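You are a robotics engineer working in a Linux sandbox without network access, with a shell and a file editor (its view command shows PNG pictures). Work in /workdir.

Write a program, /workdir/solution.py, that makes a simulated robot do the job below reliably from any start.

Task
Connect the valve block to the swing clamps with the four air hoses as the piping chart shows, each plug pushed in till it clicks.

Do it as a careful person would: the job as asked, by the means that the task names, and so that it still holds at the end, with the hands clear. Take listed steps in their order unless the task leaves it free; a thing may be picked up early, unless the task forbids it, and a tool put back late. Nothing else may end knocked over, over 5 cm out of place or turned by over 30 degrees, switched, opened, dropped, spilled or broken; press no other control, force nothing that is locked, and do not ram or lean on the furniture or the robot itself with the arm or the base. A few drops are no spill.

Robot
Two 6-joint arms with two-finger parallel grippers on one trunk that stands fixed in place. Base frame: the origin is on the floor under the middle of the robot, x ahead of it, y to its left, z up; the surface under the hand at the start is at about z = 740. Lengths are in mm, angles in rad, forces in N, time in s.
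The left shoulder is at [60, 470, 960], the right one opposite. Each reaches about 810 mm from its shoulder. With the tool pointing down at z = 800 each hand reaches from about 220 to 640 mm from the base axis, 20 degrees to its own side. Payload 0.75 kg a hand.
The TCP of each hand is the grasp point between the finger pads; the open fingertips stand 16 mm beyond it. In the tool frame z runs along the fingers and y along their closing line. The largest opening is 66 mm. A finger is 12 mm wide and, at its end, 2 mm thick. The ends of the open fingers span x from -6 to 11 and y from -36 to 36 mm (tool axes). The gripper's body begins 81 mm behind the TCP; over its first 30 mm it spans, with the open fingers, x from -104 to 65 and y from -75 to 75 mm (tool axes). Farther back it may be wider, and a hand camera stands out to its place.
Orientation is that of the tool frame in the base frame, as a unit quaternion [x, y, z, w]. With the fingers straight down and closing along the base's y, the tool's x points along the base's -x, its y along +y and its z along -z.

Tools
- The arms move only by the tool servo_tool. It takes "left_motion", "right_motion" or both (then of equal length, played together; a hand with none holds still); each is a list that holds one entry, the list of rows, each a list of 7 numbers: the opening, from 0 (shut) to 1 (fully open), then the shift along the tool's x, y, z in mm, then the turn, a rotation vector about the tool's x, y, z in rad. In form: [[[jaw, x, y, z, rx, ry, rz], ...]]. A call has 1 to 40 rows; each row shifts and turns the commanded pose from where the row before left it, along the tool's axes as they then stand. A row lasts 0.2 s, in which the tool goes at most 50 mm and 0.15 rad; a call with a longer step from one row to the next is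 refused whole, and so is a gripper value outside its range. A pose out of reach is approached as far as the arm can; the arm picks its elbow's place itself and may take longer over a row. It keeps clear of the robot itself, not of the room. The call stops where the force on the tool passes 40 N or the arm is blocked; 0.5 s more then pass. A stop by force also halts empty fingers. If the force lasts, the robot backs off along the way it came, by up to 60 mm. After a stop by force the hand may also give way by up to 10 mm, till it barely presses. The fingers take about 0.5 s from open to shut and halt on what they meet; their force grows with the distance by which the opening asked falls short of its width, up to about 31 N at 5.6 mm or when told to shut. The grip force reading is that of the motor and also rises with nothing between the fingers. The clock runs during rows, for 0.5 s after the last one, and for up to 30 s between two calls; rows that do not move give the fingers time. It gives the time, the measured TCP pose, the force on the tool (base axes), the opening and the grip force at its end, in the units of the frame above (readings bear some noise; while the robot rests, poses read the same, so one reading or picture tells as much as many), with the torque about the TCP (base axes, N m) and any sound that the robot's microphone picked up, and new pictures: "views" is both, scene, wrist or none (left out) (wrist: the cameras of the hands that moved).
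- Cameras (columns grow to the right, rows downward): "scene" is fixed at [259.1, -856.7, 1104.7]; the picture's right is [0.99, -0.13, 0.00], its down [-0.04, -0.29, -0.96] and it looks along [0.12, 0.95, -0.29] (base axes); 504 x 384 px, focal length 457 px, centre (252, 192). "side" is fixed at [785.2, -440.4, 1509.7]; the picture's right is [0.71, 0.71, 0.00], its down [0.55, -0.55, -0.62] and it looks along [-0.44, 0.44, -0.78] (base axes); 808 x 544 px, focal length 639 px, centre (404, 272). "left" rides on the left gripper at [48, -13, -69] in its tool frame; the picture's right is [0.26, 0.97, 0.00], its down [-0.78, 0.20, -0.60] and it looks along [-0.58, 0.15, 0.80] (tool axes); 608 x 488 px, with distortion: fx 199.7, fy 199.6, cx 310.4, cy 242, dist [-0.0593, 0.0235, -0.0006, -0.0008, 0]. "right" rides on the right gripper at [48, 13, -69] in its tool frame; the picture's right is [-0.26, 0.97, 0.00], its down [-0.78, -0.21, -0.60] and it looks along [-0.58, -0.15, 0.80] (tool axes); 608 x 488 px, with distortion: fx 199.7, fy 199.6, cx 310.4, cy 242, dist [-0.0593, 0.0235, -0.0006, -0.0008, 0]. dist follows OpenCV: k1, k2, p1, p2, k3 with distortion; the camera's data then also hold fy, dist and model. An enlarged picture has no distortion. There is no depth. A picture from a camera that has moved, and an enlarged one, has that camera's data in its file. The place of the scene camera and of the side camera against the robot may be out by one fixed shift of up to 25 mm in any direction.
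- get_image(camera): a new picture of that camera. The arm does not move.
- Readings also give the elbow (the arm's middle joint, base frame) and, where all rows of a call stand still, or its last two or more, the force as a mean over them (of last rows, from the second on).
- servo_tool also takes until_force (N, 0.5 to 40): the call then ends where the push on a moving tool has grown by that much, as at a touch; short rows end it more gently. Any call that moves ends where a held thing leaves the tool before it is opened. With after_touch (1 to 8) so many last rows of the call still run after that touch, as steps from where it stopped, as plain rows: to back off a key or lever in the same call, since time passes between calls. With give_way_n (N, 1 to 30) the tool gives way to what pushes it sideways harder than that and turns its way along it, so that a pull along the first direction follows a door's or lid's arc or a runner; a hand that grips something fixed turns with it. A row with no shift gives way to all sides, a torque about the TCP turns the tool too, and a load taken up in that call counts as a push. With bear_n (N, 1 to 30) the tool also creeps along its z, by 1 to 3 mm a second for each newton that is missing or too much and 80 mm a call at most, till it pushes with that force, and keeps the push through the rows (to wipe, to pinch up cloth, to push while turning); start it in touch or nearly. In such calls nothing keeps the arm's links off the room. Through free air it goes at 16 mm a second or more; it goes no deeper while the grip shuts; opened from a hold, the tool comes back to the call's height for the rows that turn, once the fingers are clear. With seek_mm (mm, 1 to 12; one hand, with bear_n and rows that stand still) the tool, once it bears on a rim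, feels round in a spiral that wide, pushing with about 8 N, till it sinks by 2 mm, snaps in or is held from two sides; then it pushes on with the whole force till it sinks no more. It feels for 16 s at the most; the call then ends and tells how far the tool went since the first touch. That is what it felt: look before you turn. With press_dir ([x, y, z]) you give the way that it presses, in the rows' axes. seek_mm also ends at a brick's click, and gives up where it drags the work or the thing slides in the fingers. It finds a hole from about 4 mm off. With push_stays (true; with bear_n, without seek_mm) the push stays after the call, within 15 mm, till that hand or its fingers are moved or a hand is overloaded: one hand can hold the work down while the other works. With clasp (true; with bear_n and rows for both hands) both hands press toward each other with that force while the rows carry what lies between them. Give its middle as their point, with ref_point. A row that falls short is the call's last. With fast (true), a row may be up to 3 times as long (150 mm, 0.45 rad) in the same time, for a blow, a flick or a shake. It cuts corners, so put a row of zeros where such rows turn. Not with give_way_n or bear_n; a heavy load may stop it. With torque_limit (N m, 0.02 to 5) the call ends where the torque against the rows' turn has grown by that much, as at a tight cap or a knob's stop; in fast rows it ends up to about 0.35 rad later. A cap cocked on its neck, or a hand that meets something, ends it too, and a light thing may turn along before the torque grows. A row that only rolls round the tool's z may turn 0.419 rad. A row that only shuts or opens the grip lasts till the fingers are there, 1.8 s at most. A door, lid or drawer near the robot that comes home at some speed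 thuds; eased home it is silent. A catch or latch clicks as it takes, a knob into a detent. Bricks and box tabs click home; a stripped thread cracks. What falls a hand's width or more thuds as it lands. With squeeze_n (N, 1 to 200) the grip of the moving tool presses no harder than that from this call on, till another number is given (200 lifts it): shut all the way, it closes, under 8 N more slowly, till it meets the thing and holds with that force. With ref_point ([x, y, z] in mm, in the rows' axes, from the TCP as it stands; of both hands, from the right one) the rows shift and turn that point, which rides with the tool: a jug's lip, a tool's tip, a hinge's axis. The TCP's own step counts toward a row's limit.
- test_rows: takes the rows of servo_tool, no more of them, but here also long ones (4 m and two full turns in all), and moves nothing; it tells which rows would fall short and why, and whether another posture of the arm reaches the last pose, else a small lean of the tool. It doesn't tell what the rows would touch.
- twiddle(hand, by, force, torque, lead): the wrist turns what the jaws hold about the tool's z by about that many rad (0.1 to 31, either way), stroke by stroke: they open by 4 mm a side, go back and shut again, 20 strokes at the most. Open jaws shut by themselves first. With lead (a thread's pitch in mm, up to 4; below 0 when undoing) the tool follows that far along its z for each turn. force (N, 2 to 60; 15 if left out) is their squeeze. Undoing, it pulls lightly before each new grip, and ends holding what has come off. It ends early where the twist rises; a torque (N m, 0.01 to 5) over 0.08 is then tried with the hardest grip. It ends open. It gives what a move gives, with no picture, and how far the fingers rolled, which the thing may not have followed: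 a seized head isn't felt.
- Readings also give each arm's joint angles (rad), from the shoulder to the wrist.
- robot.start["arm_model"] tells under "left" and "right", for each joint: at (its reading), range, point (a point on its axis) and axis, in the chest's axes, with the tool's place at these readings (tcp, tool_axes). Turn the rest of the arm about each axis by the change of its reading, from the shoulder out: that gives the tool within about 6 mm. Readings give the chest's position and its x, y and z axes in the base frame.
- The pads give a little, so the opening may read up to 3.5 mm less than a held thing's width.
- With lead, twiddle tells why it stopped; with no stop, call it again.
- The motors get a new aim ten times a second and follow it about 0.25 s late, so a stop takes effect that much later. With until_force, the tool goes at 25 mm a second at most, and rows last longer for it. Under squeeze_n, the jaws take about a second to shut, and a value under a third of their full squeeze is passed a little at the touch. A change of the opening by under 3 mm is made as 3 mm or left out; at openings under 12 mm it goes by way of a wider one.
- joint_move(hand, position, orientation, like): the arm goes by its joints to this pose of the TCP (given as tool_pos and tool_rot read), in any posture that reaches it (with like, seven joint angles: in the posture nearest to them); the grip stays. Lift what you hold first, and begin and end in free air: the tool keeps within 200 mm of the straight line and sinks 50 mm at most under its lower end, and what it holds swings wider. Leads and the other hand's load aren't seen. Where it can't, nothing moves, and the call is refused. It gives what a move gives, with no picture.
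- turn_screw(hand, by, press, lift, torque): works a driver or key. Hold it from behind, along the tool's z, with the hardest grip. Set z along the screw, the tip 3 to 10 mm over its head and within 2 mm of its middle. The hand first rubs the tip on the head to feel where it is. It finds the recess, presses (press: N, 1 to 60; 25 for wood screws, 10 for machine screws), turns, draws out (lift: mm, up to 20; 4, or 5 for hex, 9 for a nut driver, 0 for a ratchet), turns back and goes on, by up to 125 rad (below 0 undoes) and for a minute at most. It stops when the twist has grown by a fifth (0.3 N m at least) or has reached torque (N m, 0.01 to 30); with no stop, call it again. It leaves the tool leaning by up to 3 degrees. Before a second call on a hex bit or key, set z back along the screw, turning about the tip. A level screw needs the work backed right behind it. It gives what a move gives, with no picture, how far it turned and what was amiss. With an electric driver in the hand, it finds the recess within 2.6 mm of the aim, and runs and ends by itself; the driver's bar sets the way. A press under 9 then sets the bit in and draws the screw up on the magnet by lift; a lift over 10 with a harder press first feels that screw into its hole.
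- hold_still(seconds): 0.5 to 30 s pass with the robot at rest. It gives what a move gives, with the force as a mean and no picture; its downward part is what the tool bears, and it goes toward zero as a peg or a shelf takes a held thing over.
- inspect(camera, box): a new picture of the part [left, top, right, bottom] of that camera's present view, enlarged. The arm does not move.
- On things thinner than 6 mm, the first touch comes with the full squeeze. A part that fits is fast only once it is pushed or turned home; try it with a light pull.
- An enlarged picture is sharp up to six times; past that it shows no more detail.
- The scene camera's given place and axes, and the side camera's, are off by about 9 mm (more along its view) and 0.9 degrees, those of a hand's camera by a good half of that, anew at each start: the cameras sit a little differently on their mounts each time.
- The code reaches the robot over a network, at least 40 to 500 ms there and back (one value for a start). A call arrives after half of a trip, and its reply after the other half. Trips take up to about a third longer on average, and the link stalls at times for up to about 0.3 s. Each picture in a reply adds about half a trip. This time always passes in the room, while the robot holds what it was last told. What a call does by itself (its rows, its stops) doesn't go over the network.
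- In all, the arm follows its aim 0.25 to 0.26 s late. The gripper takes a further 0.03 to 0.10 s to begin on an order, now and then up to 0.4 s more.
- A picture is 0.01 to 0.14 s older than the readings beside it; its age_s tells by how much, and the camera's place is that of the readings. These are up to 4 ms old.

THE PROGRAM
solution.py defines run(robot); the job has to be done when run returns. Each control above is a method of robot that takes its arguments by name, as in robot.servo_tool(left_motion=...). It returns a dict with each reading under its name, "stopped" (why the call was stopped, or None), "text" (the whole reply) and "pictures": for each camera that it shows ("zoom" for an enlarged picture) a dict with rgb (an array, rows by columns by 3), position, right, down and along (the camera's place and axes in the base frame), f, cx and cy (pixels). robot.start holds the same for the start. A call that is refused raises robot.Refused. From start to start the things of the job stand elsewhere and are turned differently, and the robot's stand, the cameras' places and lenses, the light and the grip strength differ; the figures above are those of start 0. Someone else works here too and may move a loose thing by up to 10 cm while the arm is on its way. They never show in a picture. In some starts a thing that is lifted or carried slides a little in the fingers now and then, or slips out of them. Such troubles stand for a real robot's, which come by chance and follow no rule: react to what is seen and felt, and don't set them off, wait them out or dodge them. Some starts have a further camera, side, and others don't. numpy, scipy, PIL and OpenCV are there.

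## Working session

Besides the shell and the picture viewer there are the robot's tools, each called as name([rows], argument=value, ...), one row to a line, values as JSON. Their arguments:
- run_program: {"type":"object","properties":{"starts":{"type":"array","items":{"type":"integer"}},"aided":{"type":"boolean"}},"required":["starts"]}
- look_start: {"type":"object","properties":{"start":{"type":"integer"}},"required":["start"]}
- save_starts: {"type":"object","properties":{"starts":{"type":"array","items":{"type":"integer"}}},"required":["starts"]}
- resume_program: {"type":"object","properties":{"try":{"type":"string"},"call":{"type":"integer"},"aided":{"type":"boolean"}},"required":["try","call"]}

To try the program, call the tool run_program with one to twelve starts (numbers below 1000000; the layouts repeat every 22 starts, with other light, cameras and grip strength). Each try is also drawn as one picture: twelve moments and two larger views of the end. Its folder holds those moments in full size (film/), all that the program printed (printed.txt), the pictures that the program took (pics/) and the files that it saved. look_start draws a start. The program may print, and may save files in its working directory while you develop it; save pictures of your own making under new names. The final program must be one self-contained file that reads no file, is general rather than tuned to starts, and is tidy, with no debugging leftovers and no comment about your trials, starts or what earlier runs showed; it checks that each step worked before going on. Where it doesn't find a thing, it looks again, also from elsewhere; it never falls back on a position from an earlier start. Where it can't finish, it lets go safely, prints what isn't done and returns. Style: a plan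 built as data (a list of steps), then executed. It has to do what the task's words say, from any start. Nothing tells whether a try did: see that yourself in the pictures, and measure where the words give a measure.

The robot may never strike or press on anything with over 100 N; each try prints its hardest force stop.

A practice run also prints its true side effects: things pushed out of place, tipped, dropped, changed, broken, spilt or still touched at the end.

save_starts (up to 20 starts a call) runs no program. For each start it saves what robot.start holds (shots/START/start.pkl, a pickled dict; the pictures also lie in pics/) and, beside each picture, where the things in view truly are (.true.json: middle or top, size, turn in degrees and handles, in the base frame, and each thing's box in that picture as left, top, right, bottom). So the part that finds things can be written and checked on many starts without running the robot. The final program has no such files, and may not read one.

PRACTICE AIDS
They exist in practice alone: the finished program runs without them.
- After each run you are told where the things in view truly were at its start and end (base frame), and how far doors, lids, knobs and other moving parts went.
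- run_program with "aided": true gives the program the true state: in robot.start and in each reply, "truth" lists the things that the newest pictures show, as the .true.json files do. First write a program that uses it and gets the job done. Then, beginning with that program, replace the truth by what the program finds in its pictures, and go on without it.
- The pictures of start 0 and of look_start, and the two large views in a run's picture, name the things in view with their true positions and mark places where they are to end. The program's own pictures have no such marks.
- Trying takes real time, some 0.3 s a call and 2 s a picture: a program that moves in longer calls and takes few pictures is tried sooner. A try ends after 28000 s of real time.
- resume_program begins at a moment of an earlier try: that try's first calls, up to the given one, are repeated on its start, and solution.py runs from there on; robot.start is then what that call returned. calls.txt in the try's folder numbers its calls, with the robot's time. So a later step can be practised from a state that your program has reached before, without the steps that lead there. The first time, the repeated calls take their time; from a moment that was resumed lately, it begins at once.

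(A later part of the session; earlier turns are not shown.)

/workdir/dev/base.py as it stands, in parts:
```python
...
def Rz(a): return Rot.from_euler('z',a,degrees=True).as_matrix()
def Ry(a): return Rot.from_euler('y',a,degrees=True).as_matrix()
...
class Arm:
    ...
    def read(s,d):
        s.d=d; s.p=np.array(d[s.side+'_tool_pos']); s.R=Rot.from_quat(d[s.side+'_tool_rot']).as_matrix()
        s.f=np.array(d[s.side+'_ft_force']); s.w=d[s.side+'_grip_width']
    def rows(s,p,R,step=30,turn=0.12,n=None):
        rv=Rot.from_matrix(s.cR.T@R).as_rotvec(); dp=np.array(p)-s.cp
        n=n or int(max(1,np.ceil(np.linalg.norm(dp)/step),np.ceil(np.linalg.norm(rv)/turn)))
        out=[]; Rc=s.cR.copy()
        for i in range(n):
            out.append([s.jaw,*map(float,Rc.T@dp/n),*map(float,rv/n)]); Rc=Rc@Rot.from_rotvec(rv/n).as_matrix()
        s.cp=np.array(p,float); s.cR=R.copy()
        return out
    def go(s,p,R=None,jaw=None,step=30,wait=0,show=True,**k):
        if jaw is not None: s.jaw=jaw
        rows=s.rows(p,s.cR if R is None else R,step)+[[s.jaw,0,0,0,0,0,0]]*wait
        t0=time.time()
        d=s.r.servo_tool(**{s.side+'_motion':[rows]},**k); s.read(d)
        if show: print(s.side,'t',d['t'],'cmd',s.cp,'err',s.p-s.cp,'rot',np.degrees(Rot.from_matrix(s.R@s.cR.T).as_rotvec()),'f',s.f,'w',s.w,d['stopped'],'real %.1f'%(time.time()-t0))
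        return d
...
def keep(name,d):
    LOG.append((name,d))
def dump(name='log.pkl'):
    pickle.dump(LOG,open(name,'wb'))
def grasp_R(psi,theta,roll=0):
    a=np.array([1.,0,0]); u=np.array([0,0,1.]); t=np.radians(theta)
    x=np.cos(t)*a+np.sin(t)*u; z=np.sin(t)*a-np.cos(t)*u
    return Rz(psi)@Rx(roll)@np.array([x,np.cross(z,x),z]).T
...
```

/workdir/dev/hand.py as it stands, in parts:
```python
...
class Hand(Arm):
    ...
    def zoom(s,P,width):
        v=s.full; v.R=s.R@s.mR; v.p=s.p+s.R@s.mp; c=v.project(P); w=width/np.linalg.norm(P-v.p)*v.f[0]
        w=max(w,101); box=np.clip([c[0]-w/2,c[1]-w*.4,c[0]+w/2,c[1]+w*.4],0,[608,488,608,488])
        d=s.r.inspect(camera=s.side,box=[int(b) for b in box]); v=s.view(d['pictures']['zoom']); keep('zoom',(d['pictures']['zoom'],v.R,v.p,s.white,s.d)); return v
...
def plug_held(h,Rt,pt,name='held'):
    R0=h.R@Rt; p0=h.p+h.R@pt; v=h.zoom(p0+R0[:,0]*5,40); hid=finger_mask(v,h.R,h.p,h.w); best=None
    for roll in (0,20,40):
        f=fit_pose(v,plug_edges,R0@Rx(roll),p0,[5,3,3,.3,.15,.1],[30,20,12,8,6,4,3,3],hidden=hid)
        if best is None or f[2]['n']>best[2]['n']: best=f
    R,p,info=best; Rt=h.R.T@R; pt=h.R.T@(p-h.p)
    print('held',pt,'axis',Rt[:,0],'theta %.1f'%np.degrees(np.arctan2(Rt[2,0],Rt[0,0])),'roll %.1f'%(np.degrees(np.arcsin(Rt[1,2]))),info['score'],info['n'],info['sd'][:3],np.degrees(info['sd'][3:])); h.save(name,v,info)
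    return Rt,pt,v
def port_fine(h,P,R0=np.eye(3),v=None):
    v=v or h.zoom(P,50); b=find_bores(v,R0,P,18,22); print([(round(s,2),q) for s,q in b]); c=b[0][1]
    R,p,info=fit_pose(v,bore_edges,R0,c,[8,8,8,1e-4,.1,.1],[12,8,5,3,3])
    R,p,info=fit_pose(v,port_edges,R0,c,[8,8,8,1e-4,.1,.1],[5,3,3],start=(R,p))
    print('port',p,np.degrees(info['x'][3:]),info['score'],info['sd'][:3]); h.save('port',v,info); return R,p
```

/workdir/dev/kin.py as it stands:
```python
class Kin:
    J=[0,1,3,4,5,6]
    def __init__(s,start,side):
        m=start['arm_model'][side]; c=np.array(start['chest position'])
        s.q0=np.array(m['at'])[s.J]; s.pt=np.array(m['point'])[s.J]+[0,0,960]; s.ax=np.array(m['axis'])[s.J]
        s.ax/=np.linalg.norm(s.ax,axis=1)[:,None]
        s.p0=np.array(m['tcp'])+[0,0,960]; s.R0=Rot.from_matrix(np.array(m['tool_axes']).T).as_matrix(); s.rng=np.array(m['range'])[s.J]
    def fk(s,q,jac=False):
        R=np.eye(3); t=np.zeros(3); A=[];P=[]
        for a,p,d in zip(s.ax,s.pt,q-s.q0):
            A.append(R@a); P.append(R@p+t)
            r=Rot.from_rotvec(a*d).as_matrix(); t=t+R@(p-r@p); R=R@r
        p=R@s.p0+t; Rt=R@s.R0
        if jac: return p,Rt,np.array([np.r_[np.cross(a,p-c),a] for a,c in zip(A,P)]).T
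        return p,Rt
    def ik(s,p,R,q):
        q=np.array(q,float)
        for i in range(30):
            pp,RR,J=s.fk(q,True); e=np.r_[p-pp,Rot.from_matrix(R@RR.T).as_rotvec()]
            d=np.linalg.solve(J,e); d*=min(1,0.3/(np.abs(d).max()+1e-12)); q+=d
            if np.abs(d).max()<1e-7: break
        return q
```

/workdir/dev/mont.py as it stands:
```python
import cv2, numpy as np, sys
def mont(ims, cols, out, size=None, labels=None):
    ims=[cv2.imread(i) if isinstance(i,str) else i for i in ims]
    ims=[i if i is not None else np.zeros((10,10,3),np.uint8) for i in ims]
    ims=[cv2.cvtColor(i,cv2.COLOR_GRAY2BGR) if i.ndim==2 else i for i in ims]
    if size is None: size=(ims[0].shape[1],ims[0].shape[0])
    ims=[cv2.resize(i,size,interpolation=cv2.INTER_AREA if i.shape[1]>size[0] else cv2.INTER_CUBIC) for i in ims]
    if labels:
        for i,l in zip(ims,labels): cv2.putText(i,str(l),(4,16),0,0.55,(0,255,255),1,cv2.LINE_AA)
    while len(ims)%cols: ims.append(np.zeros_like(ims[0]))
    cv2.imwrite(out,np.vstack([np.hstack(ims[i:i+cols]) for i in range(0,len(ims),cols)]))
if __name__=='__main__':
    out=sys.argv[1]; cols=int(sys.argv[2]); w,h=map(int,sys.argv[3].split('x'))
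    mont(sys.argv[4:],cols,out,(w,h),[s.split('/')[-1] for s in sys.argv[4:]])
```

View /workdir/v/a.png

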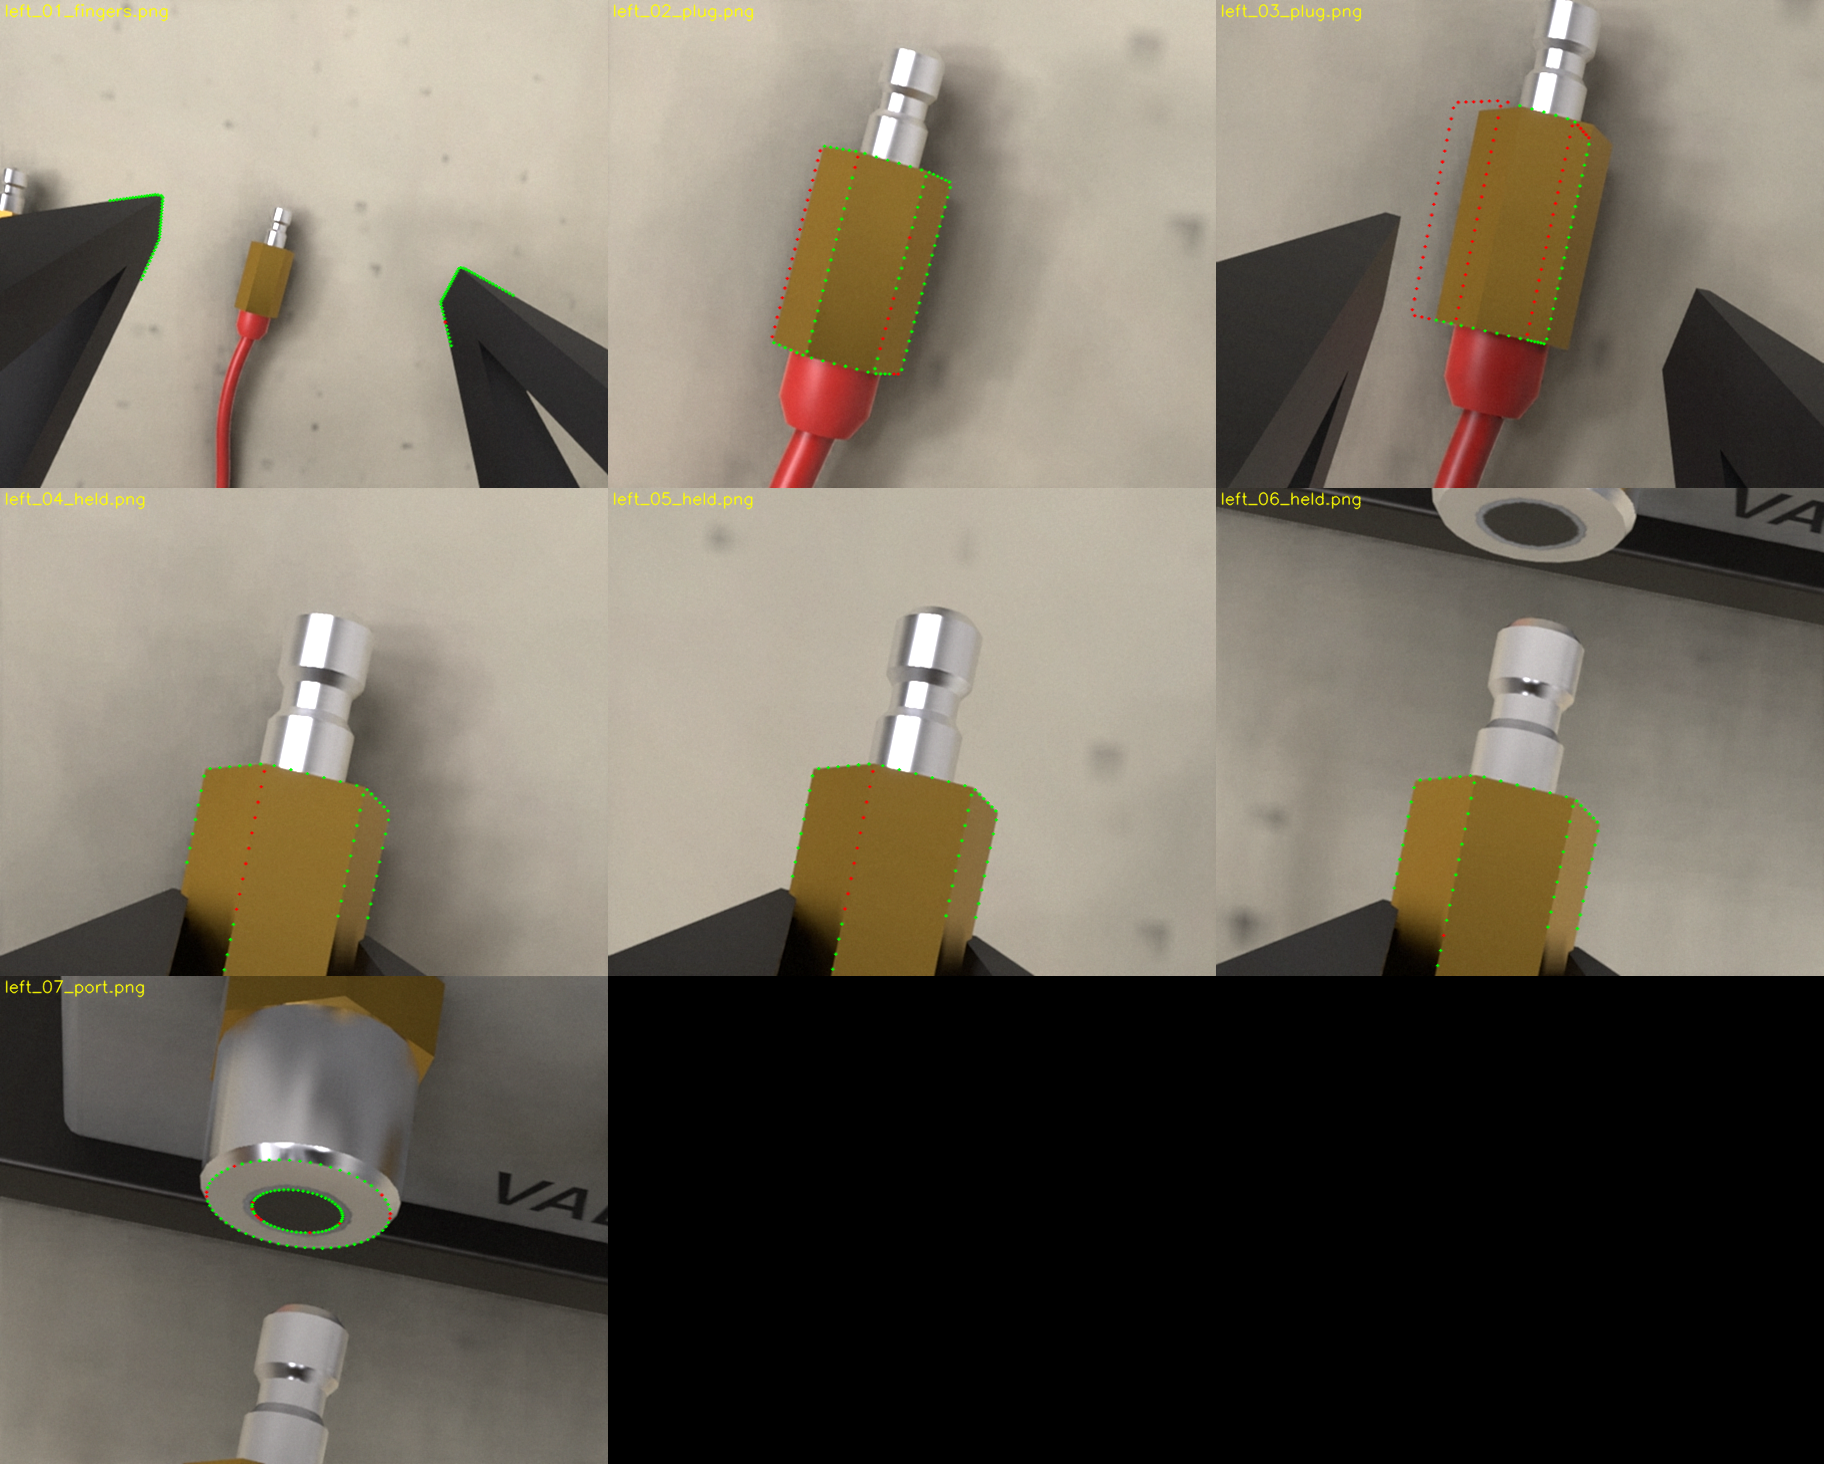

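```bash
cd /workdir; cat > dev/e5.py <<'EOF'
def run(robot):
    now=robot.start
    robot.start=pickle.load(open('/workdir/shots/0/start.pkl','rb'))
    L=Hand(robot,'left'); L.read(now)
    log=pickle.load(open('/workdir/runs/007_start0/log.pkl','rb'))
    pic,vR,vp,white,d=log[-1][1]
    L.read(d); L.mR=L.R.T@vR; L.mp=L.R.T@(vp-L.p)
    L.cp=np.array([440,96,790.]); L.cR=grasp_R(0,30); L.jaw=0
    pt=np.array([15.82,.23,22.03]); Rt=grasp_R(0,31.4).T
    P=np.array([492.06,98.05,782.78]); Rp=Rz(5.2)@Ry(1.9)
    def measure():
        nonlocal Rt,pt,P,Rp
        Rt,pt,v=plug_held(L,Rt,pt); Rp,P=port_fine(L,P,Rp)
        tip=L.p+L.R@(pt+Rt[:,0]*14); e=Rp.T@(tip-P); a=Rp.T@L.R@Rt[:,0]
        print('TIP rel',e,'axis',np.degrees(a[1:])); return e,a
    for gap in (12,8,6,6):
        e,a=measure()
        dR=Rot.from_rotvec(np.cross(Rp@a,Rp[:,0])).as_matrix(); tt=pt+Rt[:,0]*14
        want=P-Rp[:,0]*gap-dR@L.R@tt
        L.go(L.cp+want-L.p,dR@L.cR,step=5)
    e,a=measure()
    for i in range(10):
        d=L.go(L.cp+Rp[:,0]*3,views='none'); print([l for l in d['text'].split('\n') if 'sound' in l.lower() or 'click' in l.lower()],[k for k in d if 'sound' in k])
        print('read tip',Rp.T@(L.p+L.R@(pt+Rt[:,0]*14)-P))
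        v=L.zoom(P,50); cv2.imwrite('z_%02d.png'%i,cv2.convertScaleAbs(v.rgb[...,::-1],alpha=1.6))
    print(d['text'])
    dump()
EOF
cat dev/base.py dev/kin.py dev/vis.py dev/hand.py dev/e5.py > solution.py
```

```text
(no output)
```

resume_program(try="007_start0", call=20)

```text
start 0: the program ran to its end; ended at 36 s after 34 calls; force stops 0; side effects: air red hose a is still touched; picture: runs/008_start0/film.png
truly, at the start (base frame, mm): red air hose middle [419.0, -2.0, 743.0]; red hose plug middle [458.0, 240.0, 747.0], turned 63.0 degrees; red hose plug middle [381.0, -244.0, 747.0], turned 33.0 degrees; blue air hose middle [336.0, -2.0, 745.0]; blue hose plug middle [371.0, 239.0, 747.0], turned 44.0 degrees; blue hose plug middle [281.0, -242.0, 747.0], turned -95.0 degrees; yellow air hose middle [452.0, -127.0, 744.0]; yellow hose plug middle [410.0, 114.0, 747.0], turned -71.0 degrees; yellow hose plug middle [475.0, -371.0, 747.0], turned 70.0 degrees; green air hose middle [310.0, -125.0, 743.0]; green hose plug middle [306.0, 118.0, 747.0], turned -174.0 degrees; green hose plug middle [317.0, -368.0, 747.0], turned 158.0 degrees
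truly, at the end (base frame, mm): red air hose middle [385.0, -74.0, 754.0]; red hose plug middle [471.0, 78.0, 783.0], turned 116.0 degrees; red hose plug middle [377.0, -309.0, 747.0], turned 161.0 degrees; blue air hose middle [336.0, -2.0, 745.0]; blue hose plug middle [371.0, 239.0, 747.0], turned 44.0 degrees; blue hose plug middle [281.0, -242.0, 747.0], turned -95.0 degrees; yellow air hose middle [413.0, -135.0, 745.0]; yellow hose plug middle [401.0, 104.0, 747.0], turned 28.0 degrees; yellow hose plug middle [476.0, -370.0, 747.0], turned 64.0 degrees; green air hose middle [310.0, -125.0, 743.0]; green hose plug middle [306.0, 118.0, 747.0], turned -174.0 degrees; green hose plug middle [317.0, -368.0, 747.0], turned 158.0 degrees; piping chart middle [749.0, -70.0, 873.0], turned -89.0 degrees; ramp shoe middle [430.0, -710.0, 759.0], turned 90.0 degrees
0.8772137040893236 [0.15 0.05 0.35]
TIP rel [-7.   -1.74 -1.57] axis [ 0.06 -0.22]
left t 27.6 cmd [448.36  92.57 792.39] err [-2.06 -0.57  0.71] rot [-0.14  0.16  0.39] f [-4.4  7.2  1.1] w 14.4 None real 1.1
[] []
read tip [-7.96 -1.62 -1.94]
left t 28.5 cmd [451.35  92.83 792.31] err [-2.65 -0.93  1.59] rot [-0.14  0.05  0.39] f [-5.2  6.4  0.9] w 14.4 None real 1.2
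[] []
read tip [-5.58 -1.93 -1.  ]
left t 29.4 cmd [454.34  93.09 792.22] err [-2.34 -0.59  1.38] rot [-0.14  0.16  0.39] f [-6.2  7.3  0.8] w 14.3 None real 1.1
[] []
read tip [-2.26 -1.62 -1.29]
left t 30.4 cmd [457.33  93.36 792.14] err [-2.43 -2.06  1.56] rot [-0.11  0.17  0.28] f [-6.1  6.6  0.9] w 14.3 None real 1.2
[] []
read tip [ 0.52 -3.13 -1.11]
left t 31.3 cmd [460.31  93.62 792.06] err [-5.41 -2.82  1.34] rot [0.03 0.28 0.2 ] f [-7.6  8.3  1.3] w 14.3 None real 1.5
[] []
read tip [ 0.47 -3.65 -1.48]
left t 32.3 cmd [463.3   93.88 791.98] err [-8.4  -3.98  0.22] rot [-0.06  0.53  0.06] f [-9.6  7.1  2.6] w 14.3 None real 1.5
[] []
read tip [ 0.37 -4.66 -2.86]
left t 33.2 cmd [466.29  94.14 791.89] err [-11.29  -4.44  -0.29] rot [ 0.1   0.54 -0.13] f [-11.    7.6   2.4] w 14.3 None real 1.4
[] []
read tip [ 0.47 -4.96 -3.45]
left t 34.1 cmd [469.28  94.4  791.81] err [-14.18  -6.    -0.91] rot [ 0.08  0.65 -0.5 ] f [-12.1   8.4   2.4] w 14.3 None real 0.9
[] []
read tip [ 0.44 -6.51 -4.23]
left t 35.1 cmd [472.26  94.66 791.73] err [-17.06  -7.46  -1.83] rot [ 0.07  1.01 -0.5 ] f [-15.1  10.1   3.9] w 14.3 None real 1.2
[] []
read tip [ 0.39 -7.71 -5.47]
left t 36.0 cmd [475.25  94.92 791.65] err [-20.15  -8.92  -2.35] rot [ 0.2   1.23 -0.58] f [-17.6  11.3   3.8] w 14.3 None real 1.0
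[] []
read tip [ 0.16 -8.92 -6.22]
t: 36.0
left_tool_pos: [455.1, 86.0, 789.3]
left_tool_rot: [0.969, 0.027, 0.244, -0.01]
left_ft_force: [-17.6, 11.3, 3.8]
left_moment: [-0.1, -0.09, 0.06]
left_grip_width: 14.3
left_grip_force: 30.8
left_joint angles: [0.915, 0.75, 0.0, 1.436, -0.607, 0.761, -1.766]
left_elbow: [212.2, 273.1, 1139.0]
right_tool_pos: [299.2, -399.1, 999.5]
right_tool_rot: [0.0, 1.0, 0.004, -0.005]
right_ft_force: [1.9, 0.6, 0.7]
right_moment: [-0.05, 0.04, -0.05]
right_grip_width: 66.0
right_grip_force: 0.1
right_joint angles: [0.279, -0.335, 0.0, 2.119, 0.01, 1.365, 0.276]
right_elbow: [19.1, -482.0, 1262.8]
left joints allow a turn about the tool's z of: [1.222, -4.712]
chest position: [-0.2, 0.0, 960.0]
chest axes: [[1.0, 0.0, 0.0003], [0.0, 1.0, -0.0001], [-0.0003, 0.0001, 1.0]]
```

```bash
cd /workdir; D=runs/008_start0; head -30 $D/printed.txt; python3 dev/mont.py v/a.png 4 456x366 $D/left_10_port.png $D/z_0[0-9].png
```

```text
held [15.82  0.23 22.04] axis [ 0.85 -0.02  0.52] theta 31.4 roll 0.2 0.9656293206744724 43.45331943035126 [0.07 0.05 0.24] [0.25 0.49 0.23]
[(np.float32(0.98), array([492.06,  97.8 , 782.03])), (np.float32(0.6), array([493.23,  85.86, 784.53])), (np.float32(0.58), array([490.91, 111.  , 783.78]))]
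port [492.12  98.04 782.58] [-0.    0.05 -0.03] 0.9392462680737178 [0.16 0.06 0.35]
TIP rel [-10.75  -1.57   4.16] axis [-3.25  0.97]
left t 22.6 cmd [438.76  95.24 786.54] err [1.64 3.56 3.76] rot [ 0.09  0.06 -0.13] f [-4.5  6.5  1.7] w 14.4 None real 1.5
held [15.81  0.24 22.04] axis [ 0.85 -0.02  0.52] theta 31.4 roll 60.2 0.9588513718711005 43.148311734199524 [0.07 0.19 0.16] [0.26 0.32 0.43]
[(np.float32(0.98), array([492.1 ,  98.29, 782.58])), (np.float32(0.59), array([493.19,  86.34, 782.83])), (np.float32(0.53), array([490.95, 110.73, 782.08]))]
port [492.48  98.18 782.61] [ 0.   -0.12 -0.01] 0.8928241235514481 [0.15 0.07 0.31]
TIP rel [-13.19   3.96  -4.97] axis [-1.05 -0.65]
left t 23.9 cmd [444.34  91.06 790.91] err [2.16 2.94 2.39] rot [0.03 0.2  0.13] f [-4.8  6.3  2.2] w 14.4 None real 2.2
held [15.82  0.26 22.02] axis [ 0.85 -0.02  0.52] theta 31.4 roll 60.2 0.9502627776728736 42.76182499527931 [0.07 0.23 0.09] [0.26 0.28 0.46]
[(np.float32(0.98), array([492.5 ,  97.18, 780.61])), (np.float32(0.61), array([491.42, 110.38, 784.11])), (np.float32(0.59), array([493.73,  84.99, 784.61]))]
port [492.17  97.47 782.21] [-0.    0.05 -0.21] 0.8632978012164434 [0.14 0.05 0.34]
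TIP rel [-7.17  0.12 -1.01] axis [ 0.39 -0.08]
left t 25.1 cmd [445.52  91.31 791.83] err [1.88 1.49 1.57] rot [ 0.1  -0.04  0.29] f [-1.8  2.8  1.9] w 14.4 None real 1.7
held [15.82  0.27 22.03] axis [ 0.85 -0.02  0.52] theta 31.4 roll 59.8 0.9517974591917462 42.83088566362858 [0.07 0.23 0.09] [0.26 0.3  0.45]
[(np.float32(0.98), array([492.14,  96.97, 780.21])), (np.float32(0.62), array([491.15, 109.93, 784.2 ])), (np.float32(0.6), array([493.36,  84.78, 784.96]))]
port [491.75  97.12 782.02] [0.   0.01 0.11] 0.8386325155695279 [0.15 0.05 0.36]
TIP rel [-5.88 -0.98 -0.47] axis [0.05 0.26]
left t 26.4 cmd [445.38  92.31 792.47] err [ 1.82 -0.31  0.73] rot [-0.24 -0.2   0.36] f [-0.3  1.5  1. ] w 14.4 None real 1.1
held [15.81  0.29 22.02] axis [ 0.85 -0.01  0.52] theta 31.5 roll 59.8 0.961739781167772 43.278290152549744 [0.07 0.19 0.16] [0.26 0.35 0.41]
[(np.float32(0.98), array([491.82,  97.12, 784.02])), (np.float32(0.61), array([490.78, 110.08, 787.27])), (np.float32(0.59), array([493.  ,  85.18, 787.77]))]
port [492.6   97.08 782.84] [ 0.   -0.32 -0.07] 0.8772137040893236 [0.15 0.05 0.35]
TIP rel [-7.   -1.74 -1.57] axis [ 0.06 -0.22]
left t 27.6 cmd [448.36  92.57 792.39] err [-2.06 -0.57  0.71] rot [-0.14  0.16  0.39] f [-4.4  7.2  1.1] w 14.4 None real 1.1
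[] []
read tip [-7.96 -1.62 -1.94]
left t 28.5 cmd [451.35  92.83 792.31] err [-2.65 -0.93  1.59] rot [-0.14  0.05  0.39] f [-5.2  6.4  0.9] w 14.4 None real 1.2
[] []
read tip [-5.58 -1.93 -1.  ]
```

View /workdir/v/a.png

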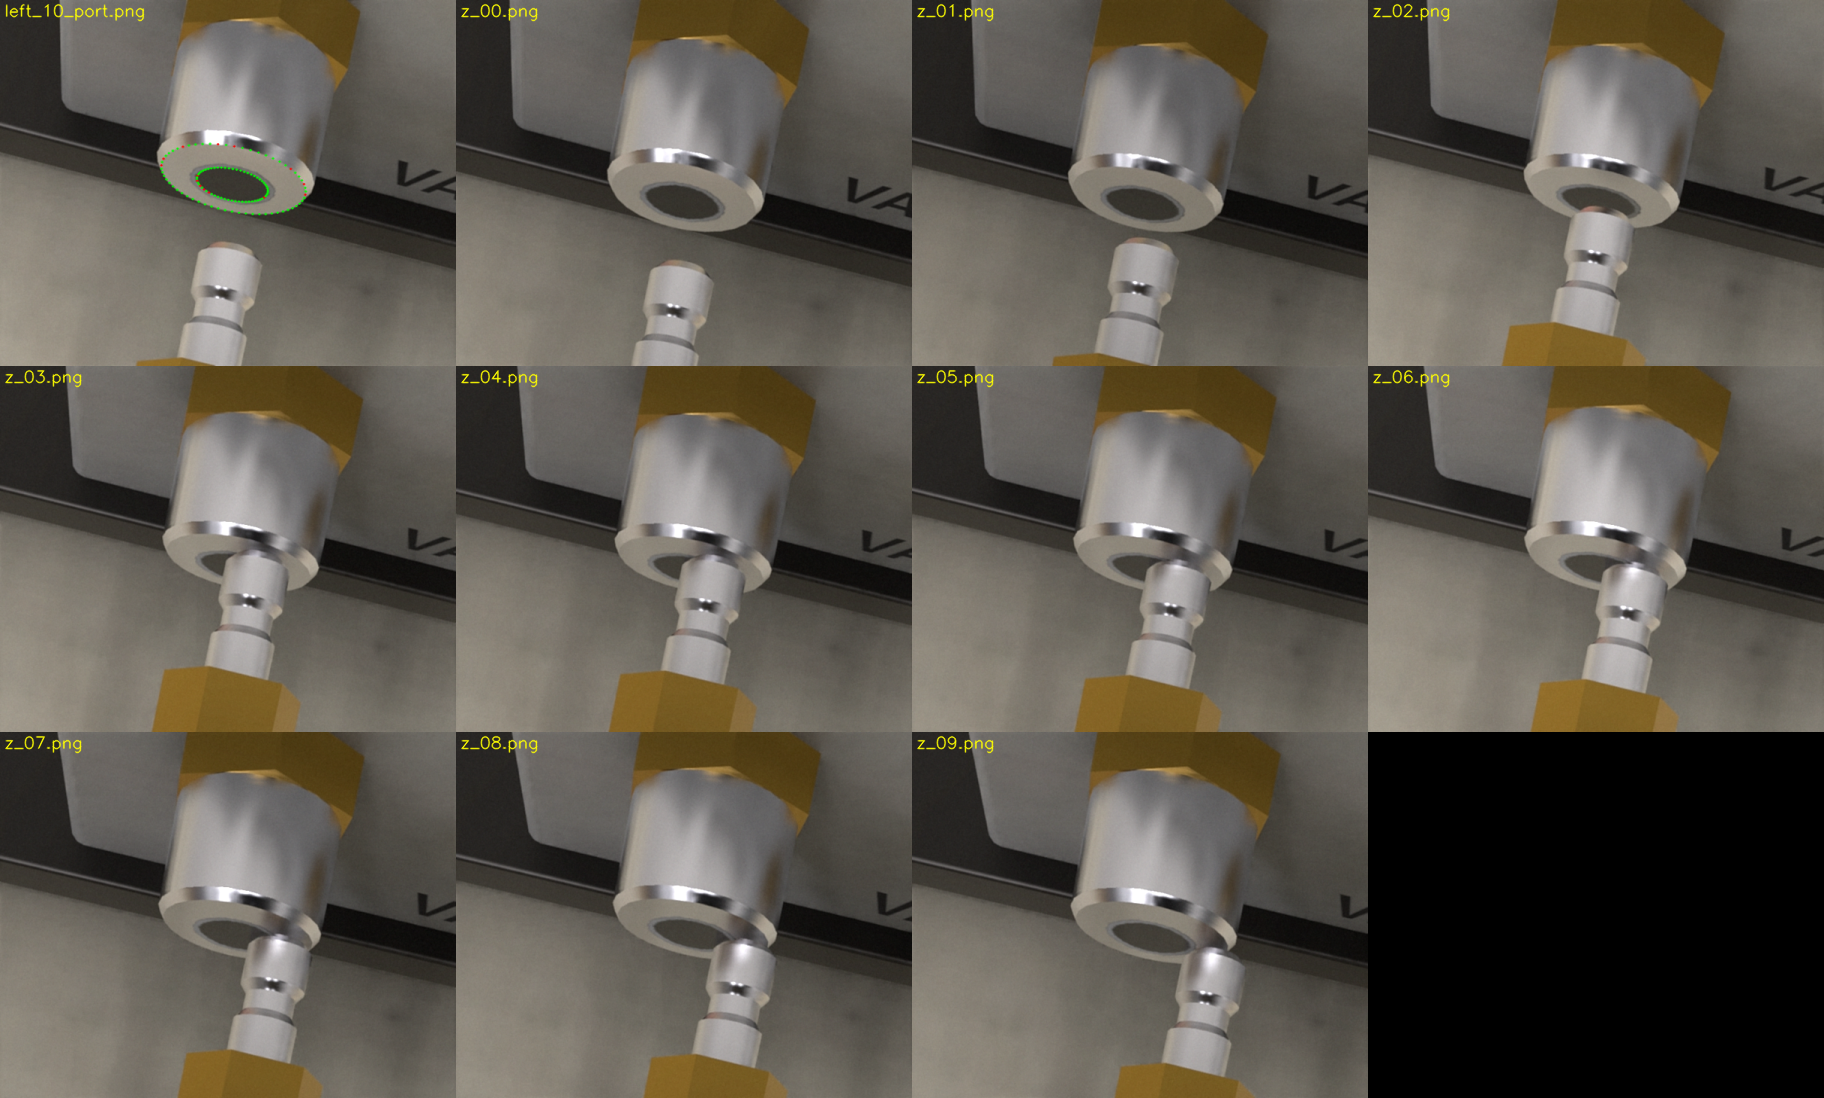

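```bash
cd /workdir; python3 - <<'EOF'
s=open('dev/e5.py').read()
i=s.index('    for i in range(10):')
s=s[:i]+'''    def snap(i):
        print('read tip',Rp.T@(L.p+L.R@(pt+Rt[:,0]*14)-P))
        v=L.zoom(P,50); cv2.imwrite('z_%02d.png'%i,cv2.convertScaleAbs(v.rgb[...,::-1],alpha=1.6))
    L.go(L.cp+Rp[:,0]*8); snap(0)
    d=robot.servo_tool(left_motion=[[[0,0,0,0,0,0,0]]*3],bear_n=25,seek_mm=5,press_dir=[float(x) for x in Rt[:,0]]); L.read(d); print(d['text']); print(list(d)); snap(1)
    d=robot.hold_still(seconds=1); L.read(d); print(d['text']); snap(2)
    d=robot.servo_tool(left_motion=[[[0,0,0,0,0,0,0]]*3]); L.read(d); print(d['text']); snap(3)
    dump()
'''
open('dev/e6.py','w').write(s)
EOF
cat dev/base.py dev/kin.py dev/vis.py dev/hand.py dev/e6.py > solution.py
```

```text
(no output)
```

resume_program(try="007_start0", call=20)

```text
start 0: the program ran to its end; ended at 49 s after 22 calls; force stops 0; side effects: air red hose a is still touched; picture: runs/009_start0/film.png
truly, at the start (base frame, mm): red air hose middle [419.0, -2.0, 743.0]; red hose plug middle [458.0, 240.0, 747.0], turned 63.0 degrees; red hose plug middle [381.0, -244.0, 747.0], turned 33.0 degrees; blue air hose middle [336.0, -2.0, 745.0]; blue hose plug middle [371.0, 239.0, 747.0], turned 44.0 degrees; blue hose plug middle [281.0, -242.0, 747.0], turned -95.0 degrees; yellow air hose middle [452.0, -127.0, 744.0]; yellow hose plug middle [410.0, 114.0, 747.0], turned -71.0 degrees; yellow hose plug middle [475.0, -371.0, 747.0], turned 70.0 degrees; green air hose middle [310.0, -125.0, 743.0]; green hose plug middle [306.0, 118.0, 747.0], turned -174.0 degrees; green hose plug middle [317.0, -368.0, 747.0], turned 158.0 degrees
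truly, at the end (base frame, mm): red air hose middle [381.0, -77.0, 758.0]; red hose plug middle [472.0, 76.0, 788.0], turned -104.0 degrees; red hose plug middle [370.0, -309.0, 747.0], turned 164.0 degrees; blue air hose middle [336.0, -2.0, 745.0]; blue hose plug middle [371.0, 239.0, 747.0], turned 44.0 degrees; blue hose plug middle [281.0, -242.0, 747.0], turned -95.0 degrees; yellow air hose middle [407.0, -137.0, 745.0]; yellow hose plug middle [401.0, 102.0, 747.0], turned 102.0 degrees; yellow hose plug middle [476.0, -369.0, 747.0], turned 42.0 degrees; green air hose middle [310.0, -125.0, 743.0]; green hose plug middle [306.0, 118.0, 747.0], turned -174.0 degrees; green hose plug middle [317.0, -368.0, 747.0], turned 158.0 degrees; piping chart middle [749.0, -70.0, 873.0], turned -89.0 degrees; ramp shoe middle [430.0, -710.0, 759.0], turned 90.0 degrees
, 1.365, 0.276]
right_elbow: [19.0, -481.9, 1263.1]
left joints allow a turn about the tool's z of: [1.047, -4.887]
the left tool went since the first touch: [4.4, -2.5, 3.2]
chest position: [-0.3, -0.1, 960.0]
chest axes: [[1.0, 0.0, 0.0004], [0.0, 1.0, 0.0], [-0.0004, 0.0, 1.0]]
['stopped', 'text', 't', 'left_tool_pos', 'left_tool_rot', 'left_ft_force', 'left_mean force', 'left_moment', 'left_grip_width', 'left_grip_force', 'left_joint angles', 'left_elbow', 'right_tool_pos', 'right_tool_rot', 'right_ft_force', 'right_mean force', 'right_moment', 'right_grip_width', 'right_grip_force', 'right_joint angles', 'right_elbow', "left joints allow a turn about the tool's z of", 'the left tool went since the first touch', 'chest position', 'chest axes', 'pictures']
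read tip [  4.58 -12.07  -1.79]
t: 47.0
left_tool_pos: [459.6, 84.5, 795.1]
left_tool_rot: [0.975, 0.005, 0.224, -0.008]
left_ft_force: [-24.4, 9.4, 0.9]
left_mean force: [-23.86, 9.17, 1.7]
left_moment: [-0.13, 0.28, 0.03]
left_grip_width: 12.5
left_grip_force: 31.2
left_joint angles: [0.894, 0.749, 0.0, 1.401, -0.524, 0.78, -1.901]
left_elbow: [215.0, 277.1, 1139.1]
right_tool_pos: [299.1, -399.2, 999.6]
right_tool_rot: [0.0, 1.0, 0.004, -0.004]
right_ft_force: [1.7, 0.8, 0.0]
right_mean force: [0.78, 0.59, -0.08]
right_moment: [-0.03, 0.03, -0.03]
right_grip_width: 66.0
right_grip_force: 0.1
right_joint angles: [0.279, -0.335, 0.0, 2.121, 0.012, 1.365, 0.276]
right_elbow: [19.0, -481.9, 1263.1]
chest position: [-0.3, -0.1, 960.0]
chest axes: [[1.0, 0.0, 0.0004], [0.0, 1.0, -0.0001], [-0.0004, 0.0001, 1.0]]
read tip [  4.53 -12.5   -1.59]
t: 48.3
left_tool_pos: [460.0, 84.1, 795.2]
left_tool_rot: [0.974, 0.004, 0.225, -0.007]
left_ft_force: [-22.9, 8.0, 1.6]
left_mean force: [-22.88, 7.95, 1.39]
left_moment: [-0.07, 0.31, 0.07]
left_grip_width: 12.5
left_grip_force: 30.8
left_joint angles: [0.895, 0.75, 0.0, 1.4, -0.525, 0.78, -1.901]
left_elbow: [215.0, 277.1, 1139.1]
right_tool_pos: [299.1, -399.2, 999.6]
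right_tool_rot: [0.0, 1.0, 0.004, -0.004]
right_ft_force: [0.8, 0.9, -0.9]
right_mean force: [0.78, 0.71, -0.33]
right_moment: [-0.02, 0.01, -0.03]
right_grip_width: 66.0
right_grip_force: 0.1
right_joint angles: [0.279, -0.335, 0.0, 2.121, 0.012, 1.365, 0.276]
right_elbow: [19.0, -481.9, 1263.1]
left joints allow a turn about the tool's z of: [1.047, -4.887]
chest position: [-0.3, -0.1, 960.0]
chest axes: [[1.0, 0.0, 0.0004], [0.0, 1.0, 0.0], [-0.0004, 0.0, 1.0]]
read tip [  4.92 -13.04  -1.39]
```

```bash
cd /workdir; D=runs/009_start0; tail -n +24 $D/printed.txt | grep -v '^right\|^chest'; python3 dev/mont.py v/a.png 4 456x366 $D/z_0[0-9].png
```

```text
TIP rel [-5.77 -2.75 -0.39] axis [-0.45  0.1 ]
left t 27.5 cmd [453.81  91.67 792.62] err [-2.11  0.33  1.58] rot [-0.15  0.19  0.07] f [-5.   6.8  1.6] w 14.4 None real 1.6
read tip [-1.8  -2.81 -0.22]
t: 45.3
left_tool_pos: [459.6, 85.0, 794.9]
left_tool_rot: [0.975, 0.004, 0.224, -0.008]
left_ft_force: [-23.3, 8.5, 0.8]
left_mean force: [-14.89, 1.52, -0.7]
left_moment: [-0.02, 0.33, 0.03]
left_grip_width: 12.5
left_grip_force: 31.3
left_joint angles: [0.894, 0.749, 0.0, 1.403, -0.524, 0.78, -1.901]
left_elbow: [215.0, 277.1, 1139.1]
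left joints allow a turn about the tool's z of: [1.047, -4.887]
the left tool went since the first touch: [4.4, -2.5, 3.2]
['stopped', 'text', 't', 'left_tool_pos', 'left_tool_rot', 'left_ft_force', 'left_mean force', 'left_moment', 'left_grip_width', 'left_grip_force', 'left_joint angles', 'left_elbow', 'right_tool_pos', 'right_tool_rot', 'right_ft_force', 'right_mean force', 'right_moment', 'right_grip_width', 'right_grip_force', 'right_joint angles', 'right_elbow', "left joints allow a turn about the tool's z of", 'the left tool went since the first touch', 'chest position', 'chest axes', 'pictures']
read tip [  4.58 -12.07  -1.79]
t: 47.0
left_tool_pos: [459.6, 84.5, 795.1]
left_tool_rot: [0.975, 0.005, 0.224, -0.008]
left_ft_force: [-24.4, 9.4, 0.9]
left_mean force: [-23.86, 9.17, 1.7]
left_moment: [-0.13, 0.28, 0.03]
left_grip_width: 12.5
left_grip_force: 31.2
left_joint angles: [0.894, 0.749, 0.0, 1.401, -0.524, 0.78, -1.901]
left_elbow: [215.0, 277.1, 1139.1]
read tip [  4.53 -12.5   -1.59]
t: 48.3
left_tool_pos: [460.0, 84.1, 795.2]
left_tool_rot: [0.974, 0.004, 0.225, -0.007]
left_ft_force: [-22.9, 8.0, 1.6]
left_mean force: [-22.88, 7.95, 1.39]
left_moment: [-0.07, 0.31, 0.07]
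left_grip_width: 12.5
left_grip_force: 30.8
left_joint angles: [0.895, 0.75, 0.0, 1.4, -0.525, 0.78, -1.901]
left_elbow: [215.0, 277.1, 1139.1]
left joints allow a turn about the tool's z of: [1.047, -4.887]
read tip [  4.92 -13.04  -1.39]
```

View /workdir/v/a.png

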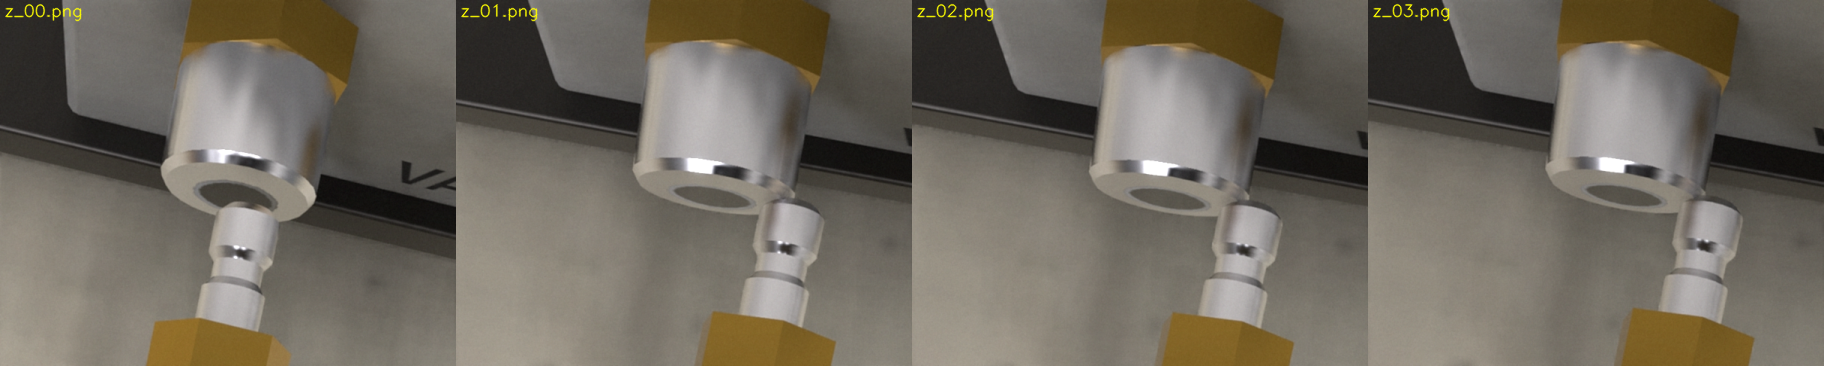

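```bash
cd /workdir; cat > dev/e7.py <<'EOF'
def run(robot):
    arms=[Arm(robot,'left'),Arm(robot,'right')]; K=[Kin(robot.start,a.side) for a in arms]
    def both(poses,step=30,wait=0,n=None):
        if n is None:
            n=max(int(max(1,np.ceil(np.linalg.norm(np.array(p)-a.cp)/step),np.ceil(np.linalg.norm(Rot.from_matrix(a.cR.T@R).as_rotvec())/.12))) for a,(p,R) in zip(arms,poses))
        m={a.side+'_motion':[a.rows(p,R,n=n)+[[1,0,0,0,0,0,0]]*wait] for a,(p,R) in zip(arms,poses)}
        d=robot.servo_tool(**m)
        for a in arms: a.read(d)
        keep('m',([(a.cp.copy(),a.cR.copy()) for a in arms],d)); return d
    keep('start',{k:v for k,v in robot.start.items() if k!='pictures'})
    both([([380,240,950],grasp_R(90,15)),([380,-240,950],grasp_R(-90,15))])
    d=both([([420,150,900],grasp_R(0,30)),([420,-230,900],grasp_R(0,30))])
    q=[k.ik(a.cp,a.cR,np.array(d[a.side+'_joint angles'])[k.J]) for a,k in zip(arms,K)]
    off=0
    for s in [.003]*14+[-.003]*24+[.003]*14+[.03,-.01,-.02,.03,-.03,-.002,-.002,-.002,.02,.001,.001,.001,.001]:
        off+=s; both([k.fk(qq+off) for k,qq in zip(K,q)])
    dump()
EOF
cat dev/base.py dev/kin.py dev/e7.py > solution.py
```

```text
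(no output)
```

run_program(starts=[0,1,2])

```text
start 0: the program ran to its end; ended at 60 s after 67 calls; force stops 0; side effects: none; picture: runs/010_start0/film.png
truly, at the start (base frame, mm): red air hose middle [419.0, -2.0, 743.0]; red hose plug middle [458.0, 240.0, 747.0], turned 63.0 degrees; red hose plug middle [381.0, -244.0, 747.0], turned 33.0 degrees; blue air hose middle [336.0, -2.0, 745.0]; blue hose plug middle [371.0, 239.0, 747.0], turned 44.0 degrees; blue hose plug middle [281.0, -242.0, 747.0], turned -95.0 degrees; yellow air hose middle [452.0, -127.0, 744.0]; yellow hose plug middle [410.0, 114.0, 747.0], turned -71.0 degrees; yellow hose plug middle [475.0, -371.0, 747.0], turned 70.0 degrees; green air hose middle [310.0, -125.0, 743.0]; green hose plug middle [306.0, 118.0, 747.0], turned -174.0 degrees; green hose plug middle [317.0, -368.0, 747.0], turned 158.0 degrees
truly, at the end (base frame, mm): red air hose middle [419.0, -2.0, 743.0]; red hose plug middle [458.0, 240.0, 747.0], turned 63.0 degrees; red hose plug middle [381.0, -244.0, 747.0], turned 33.0 degrees; blue air hose middle [336.0, -2.0, 745.0]; blue hose plug middle [371.0, 239.0, 747.0], turned 44.0 degrees; blue hose plug middle [281.0, -242.0, 747.0], turned -95.0 degrees; yellow air hose middle [452.0, -127.0, 744.0]; yellow hose plug middle [410.0, 114.0, 747.0], turned -71.0 degrees; yellow hose plug middle [475.0, -371.0, 747.0], turned 70.0 degrees; green air hose middle [310.0, -125.0, 743.0]; green hose plug middle [306.0, 118.0, 747.0], turned -174.0 degrees; green hose plug middle [317.0, -368.0, 747.0], turned 158.0 degrees; piping chart middle [749.0, -70.0, 873.0], turned -89.0 degrees

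start 1: the program ran to its end; ended at 71 s after 67 calls; force stops 0; side effects: none; picture: runs/010_start1/film.png
truly, at the start (base frame, mm): red air hose middle [330.0, -16.0, 744.0]; red hose plug middle [331.0, 229.0, 747.0], turned 1.0 degrees; red hose plug middle [332.0, -261.0, 747.0], turned -89.0 degrees; blue air hose middle [346.0, -188.0, 744.0]; blue hose plug middle [405.0, 49.0, 747.0], turned -103.0 degrees; blue hose plug middle [289.0, -427.0, 747.0], turned -4.0 degrees; yellow air hose middle [357.0, -91.0, 746.0]; yellow hose plug middle [363.0, 148.0, 747.0], turned -105.0 degrees; yellow hose plug middle [400.0, -329.0, 747.0], turned 74.0 degrees; green air hose middle [403.0, 2.0, 743.0]; green hose plug middle [392.0, 248.0, 747.0], turned 131.0 degrees; green hose plug middle [434.0, -241.0, 747.0], turned 146.0 degrees; piping chart middle [710.0, 53.0, 873.0], turned -102.0 degrees
truly, at the end (base frame, mm): red air hose middle [330.0, -16.0, 744.0]; red hose plug middle [331.0, 229.0, 747.0], turned 1.0 degrees; red hose plug middle [332.0, -261.0, 747.0], turned -89.0 degrees; blue air hose middle [346.0, -188.0, 744.0]; blue hose plug middle [405.0, 49.0, 747.0], turned -103.0 degrees; blue hose plug middle [289.0, -427.0, 747.0], turned -4.0 degrees; yellow air hose middle [357.0, -91.0, 746.0]; yellow hose plug middle [363.0, 148.0, 747.0], turned -105.0 degrees; yellow hose plug middle [400.0, -329.0, 747.0], turned 74.0 degrees; green air hose middle [403.0, 2.0, 743.0]; green hose plug middle [392.0, 248.0, 747.0], turned 131.0 degrees; green hose plug middle [434.0, -241.0, 747.0], turned 146.0 degrees; piping chart middle [710.0, 53.0, 873.0], turned -102.0 degrees; flat shoe middle [480.0, -660.0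, 759.0], turned -86.0 degrees

start 2: the program ran to its end; ended at 75 s after 67 calls; force stops 0; side effects: none; picture: runs/010_start2/film.png
truly, at the start (base frame, mm): red air hose middle [387.0, -65.0, 744.0]; red hose plug middle [402.0, 180.0, 747.0], turned 78.0 degrees; red hose plug middle [367.0, -310.0, 747.0], turned -95.0 degrees; blue air hose middle [307.0, -239.0, 743.0]; blue hose plug middle [266.0, 2.0, 747.0], turned 34.0 degrees; blue hose plug middle [351.0, -481.0, 747.0], turned 59.0 degrees; yellow air hose middle [470.0, -25.0, 743.0]; yellow hose plug middle [468.0, 221.0, 747.0], turned 49.0 degrees; yellow hose plug middle [476.0, -270.0, 747.0], turned 135.0 degrees; green air hose middle [374.0, -224.0, 743.0]; green hose plug middle [314.0, 13.0, 747.0], turned -165.0 degrees; green hose plug middle [436.0, -460.0, 747.0], turned -152.0 degrees; piping chart middle [740.0, -178.0, 873.0], turned -85.0 degrees
truly, at the end (base frame, mm): red air hose middle [387.0, -65.0, 744.0]; red hose plug middle [402.0, 180.0, 747.0], turned 78.0 degrees; red hose plug middle [367.0, -310.0, 747.0], turned -95.0 degrees; blue air hose middle [307.0, -239.0, 743.0]; blue hose plug middle [266.0, 2.0, 747.0], turned 34.0 degrees; blue hose plug middle [351.0, -481.0, 747.0], turned 59.0 degrees; yellow air hose middle [470.0, -25.0, 743.0]; yellow hose plug middle [468.0, 221.0, 747.0], turned 49.0 degrees; yellow hose plug middle [476.0, -270.0, 747.0], turned 135.0 degrees; green air hose middle [374.0, -224.0, 743.0]; green hose plug middle [314.0, 13.0, 747.0], turned -165.0 degrees; green hose plug middle [436.0, -460.0, 747.0], turned -152.0 degrees; piping chart middle [740.0, -178.0, 873.0], turned -85.0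 degrees
```

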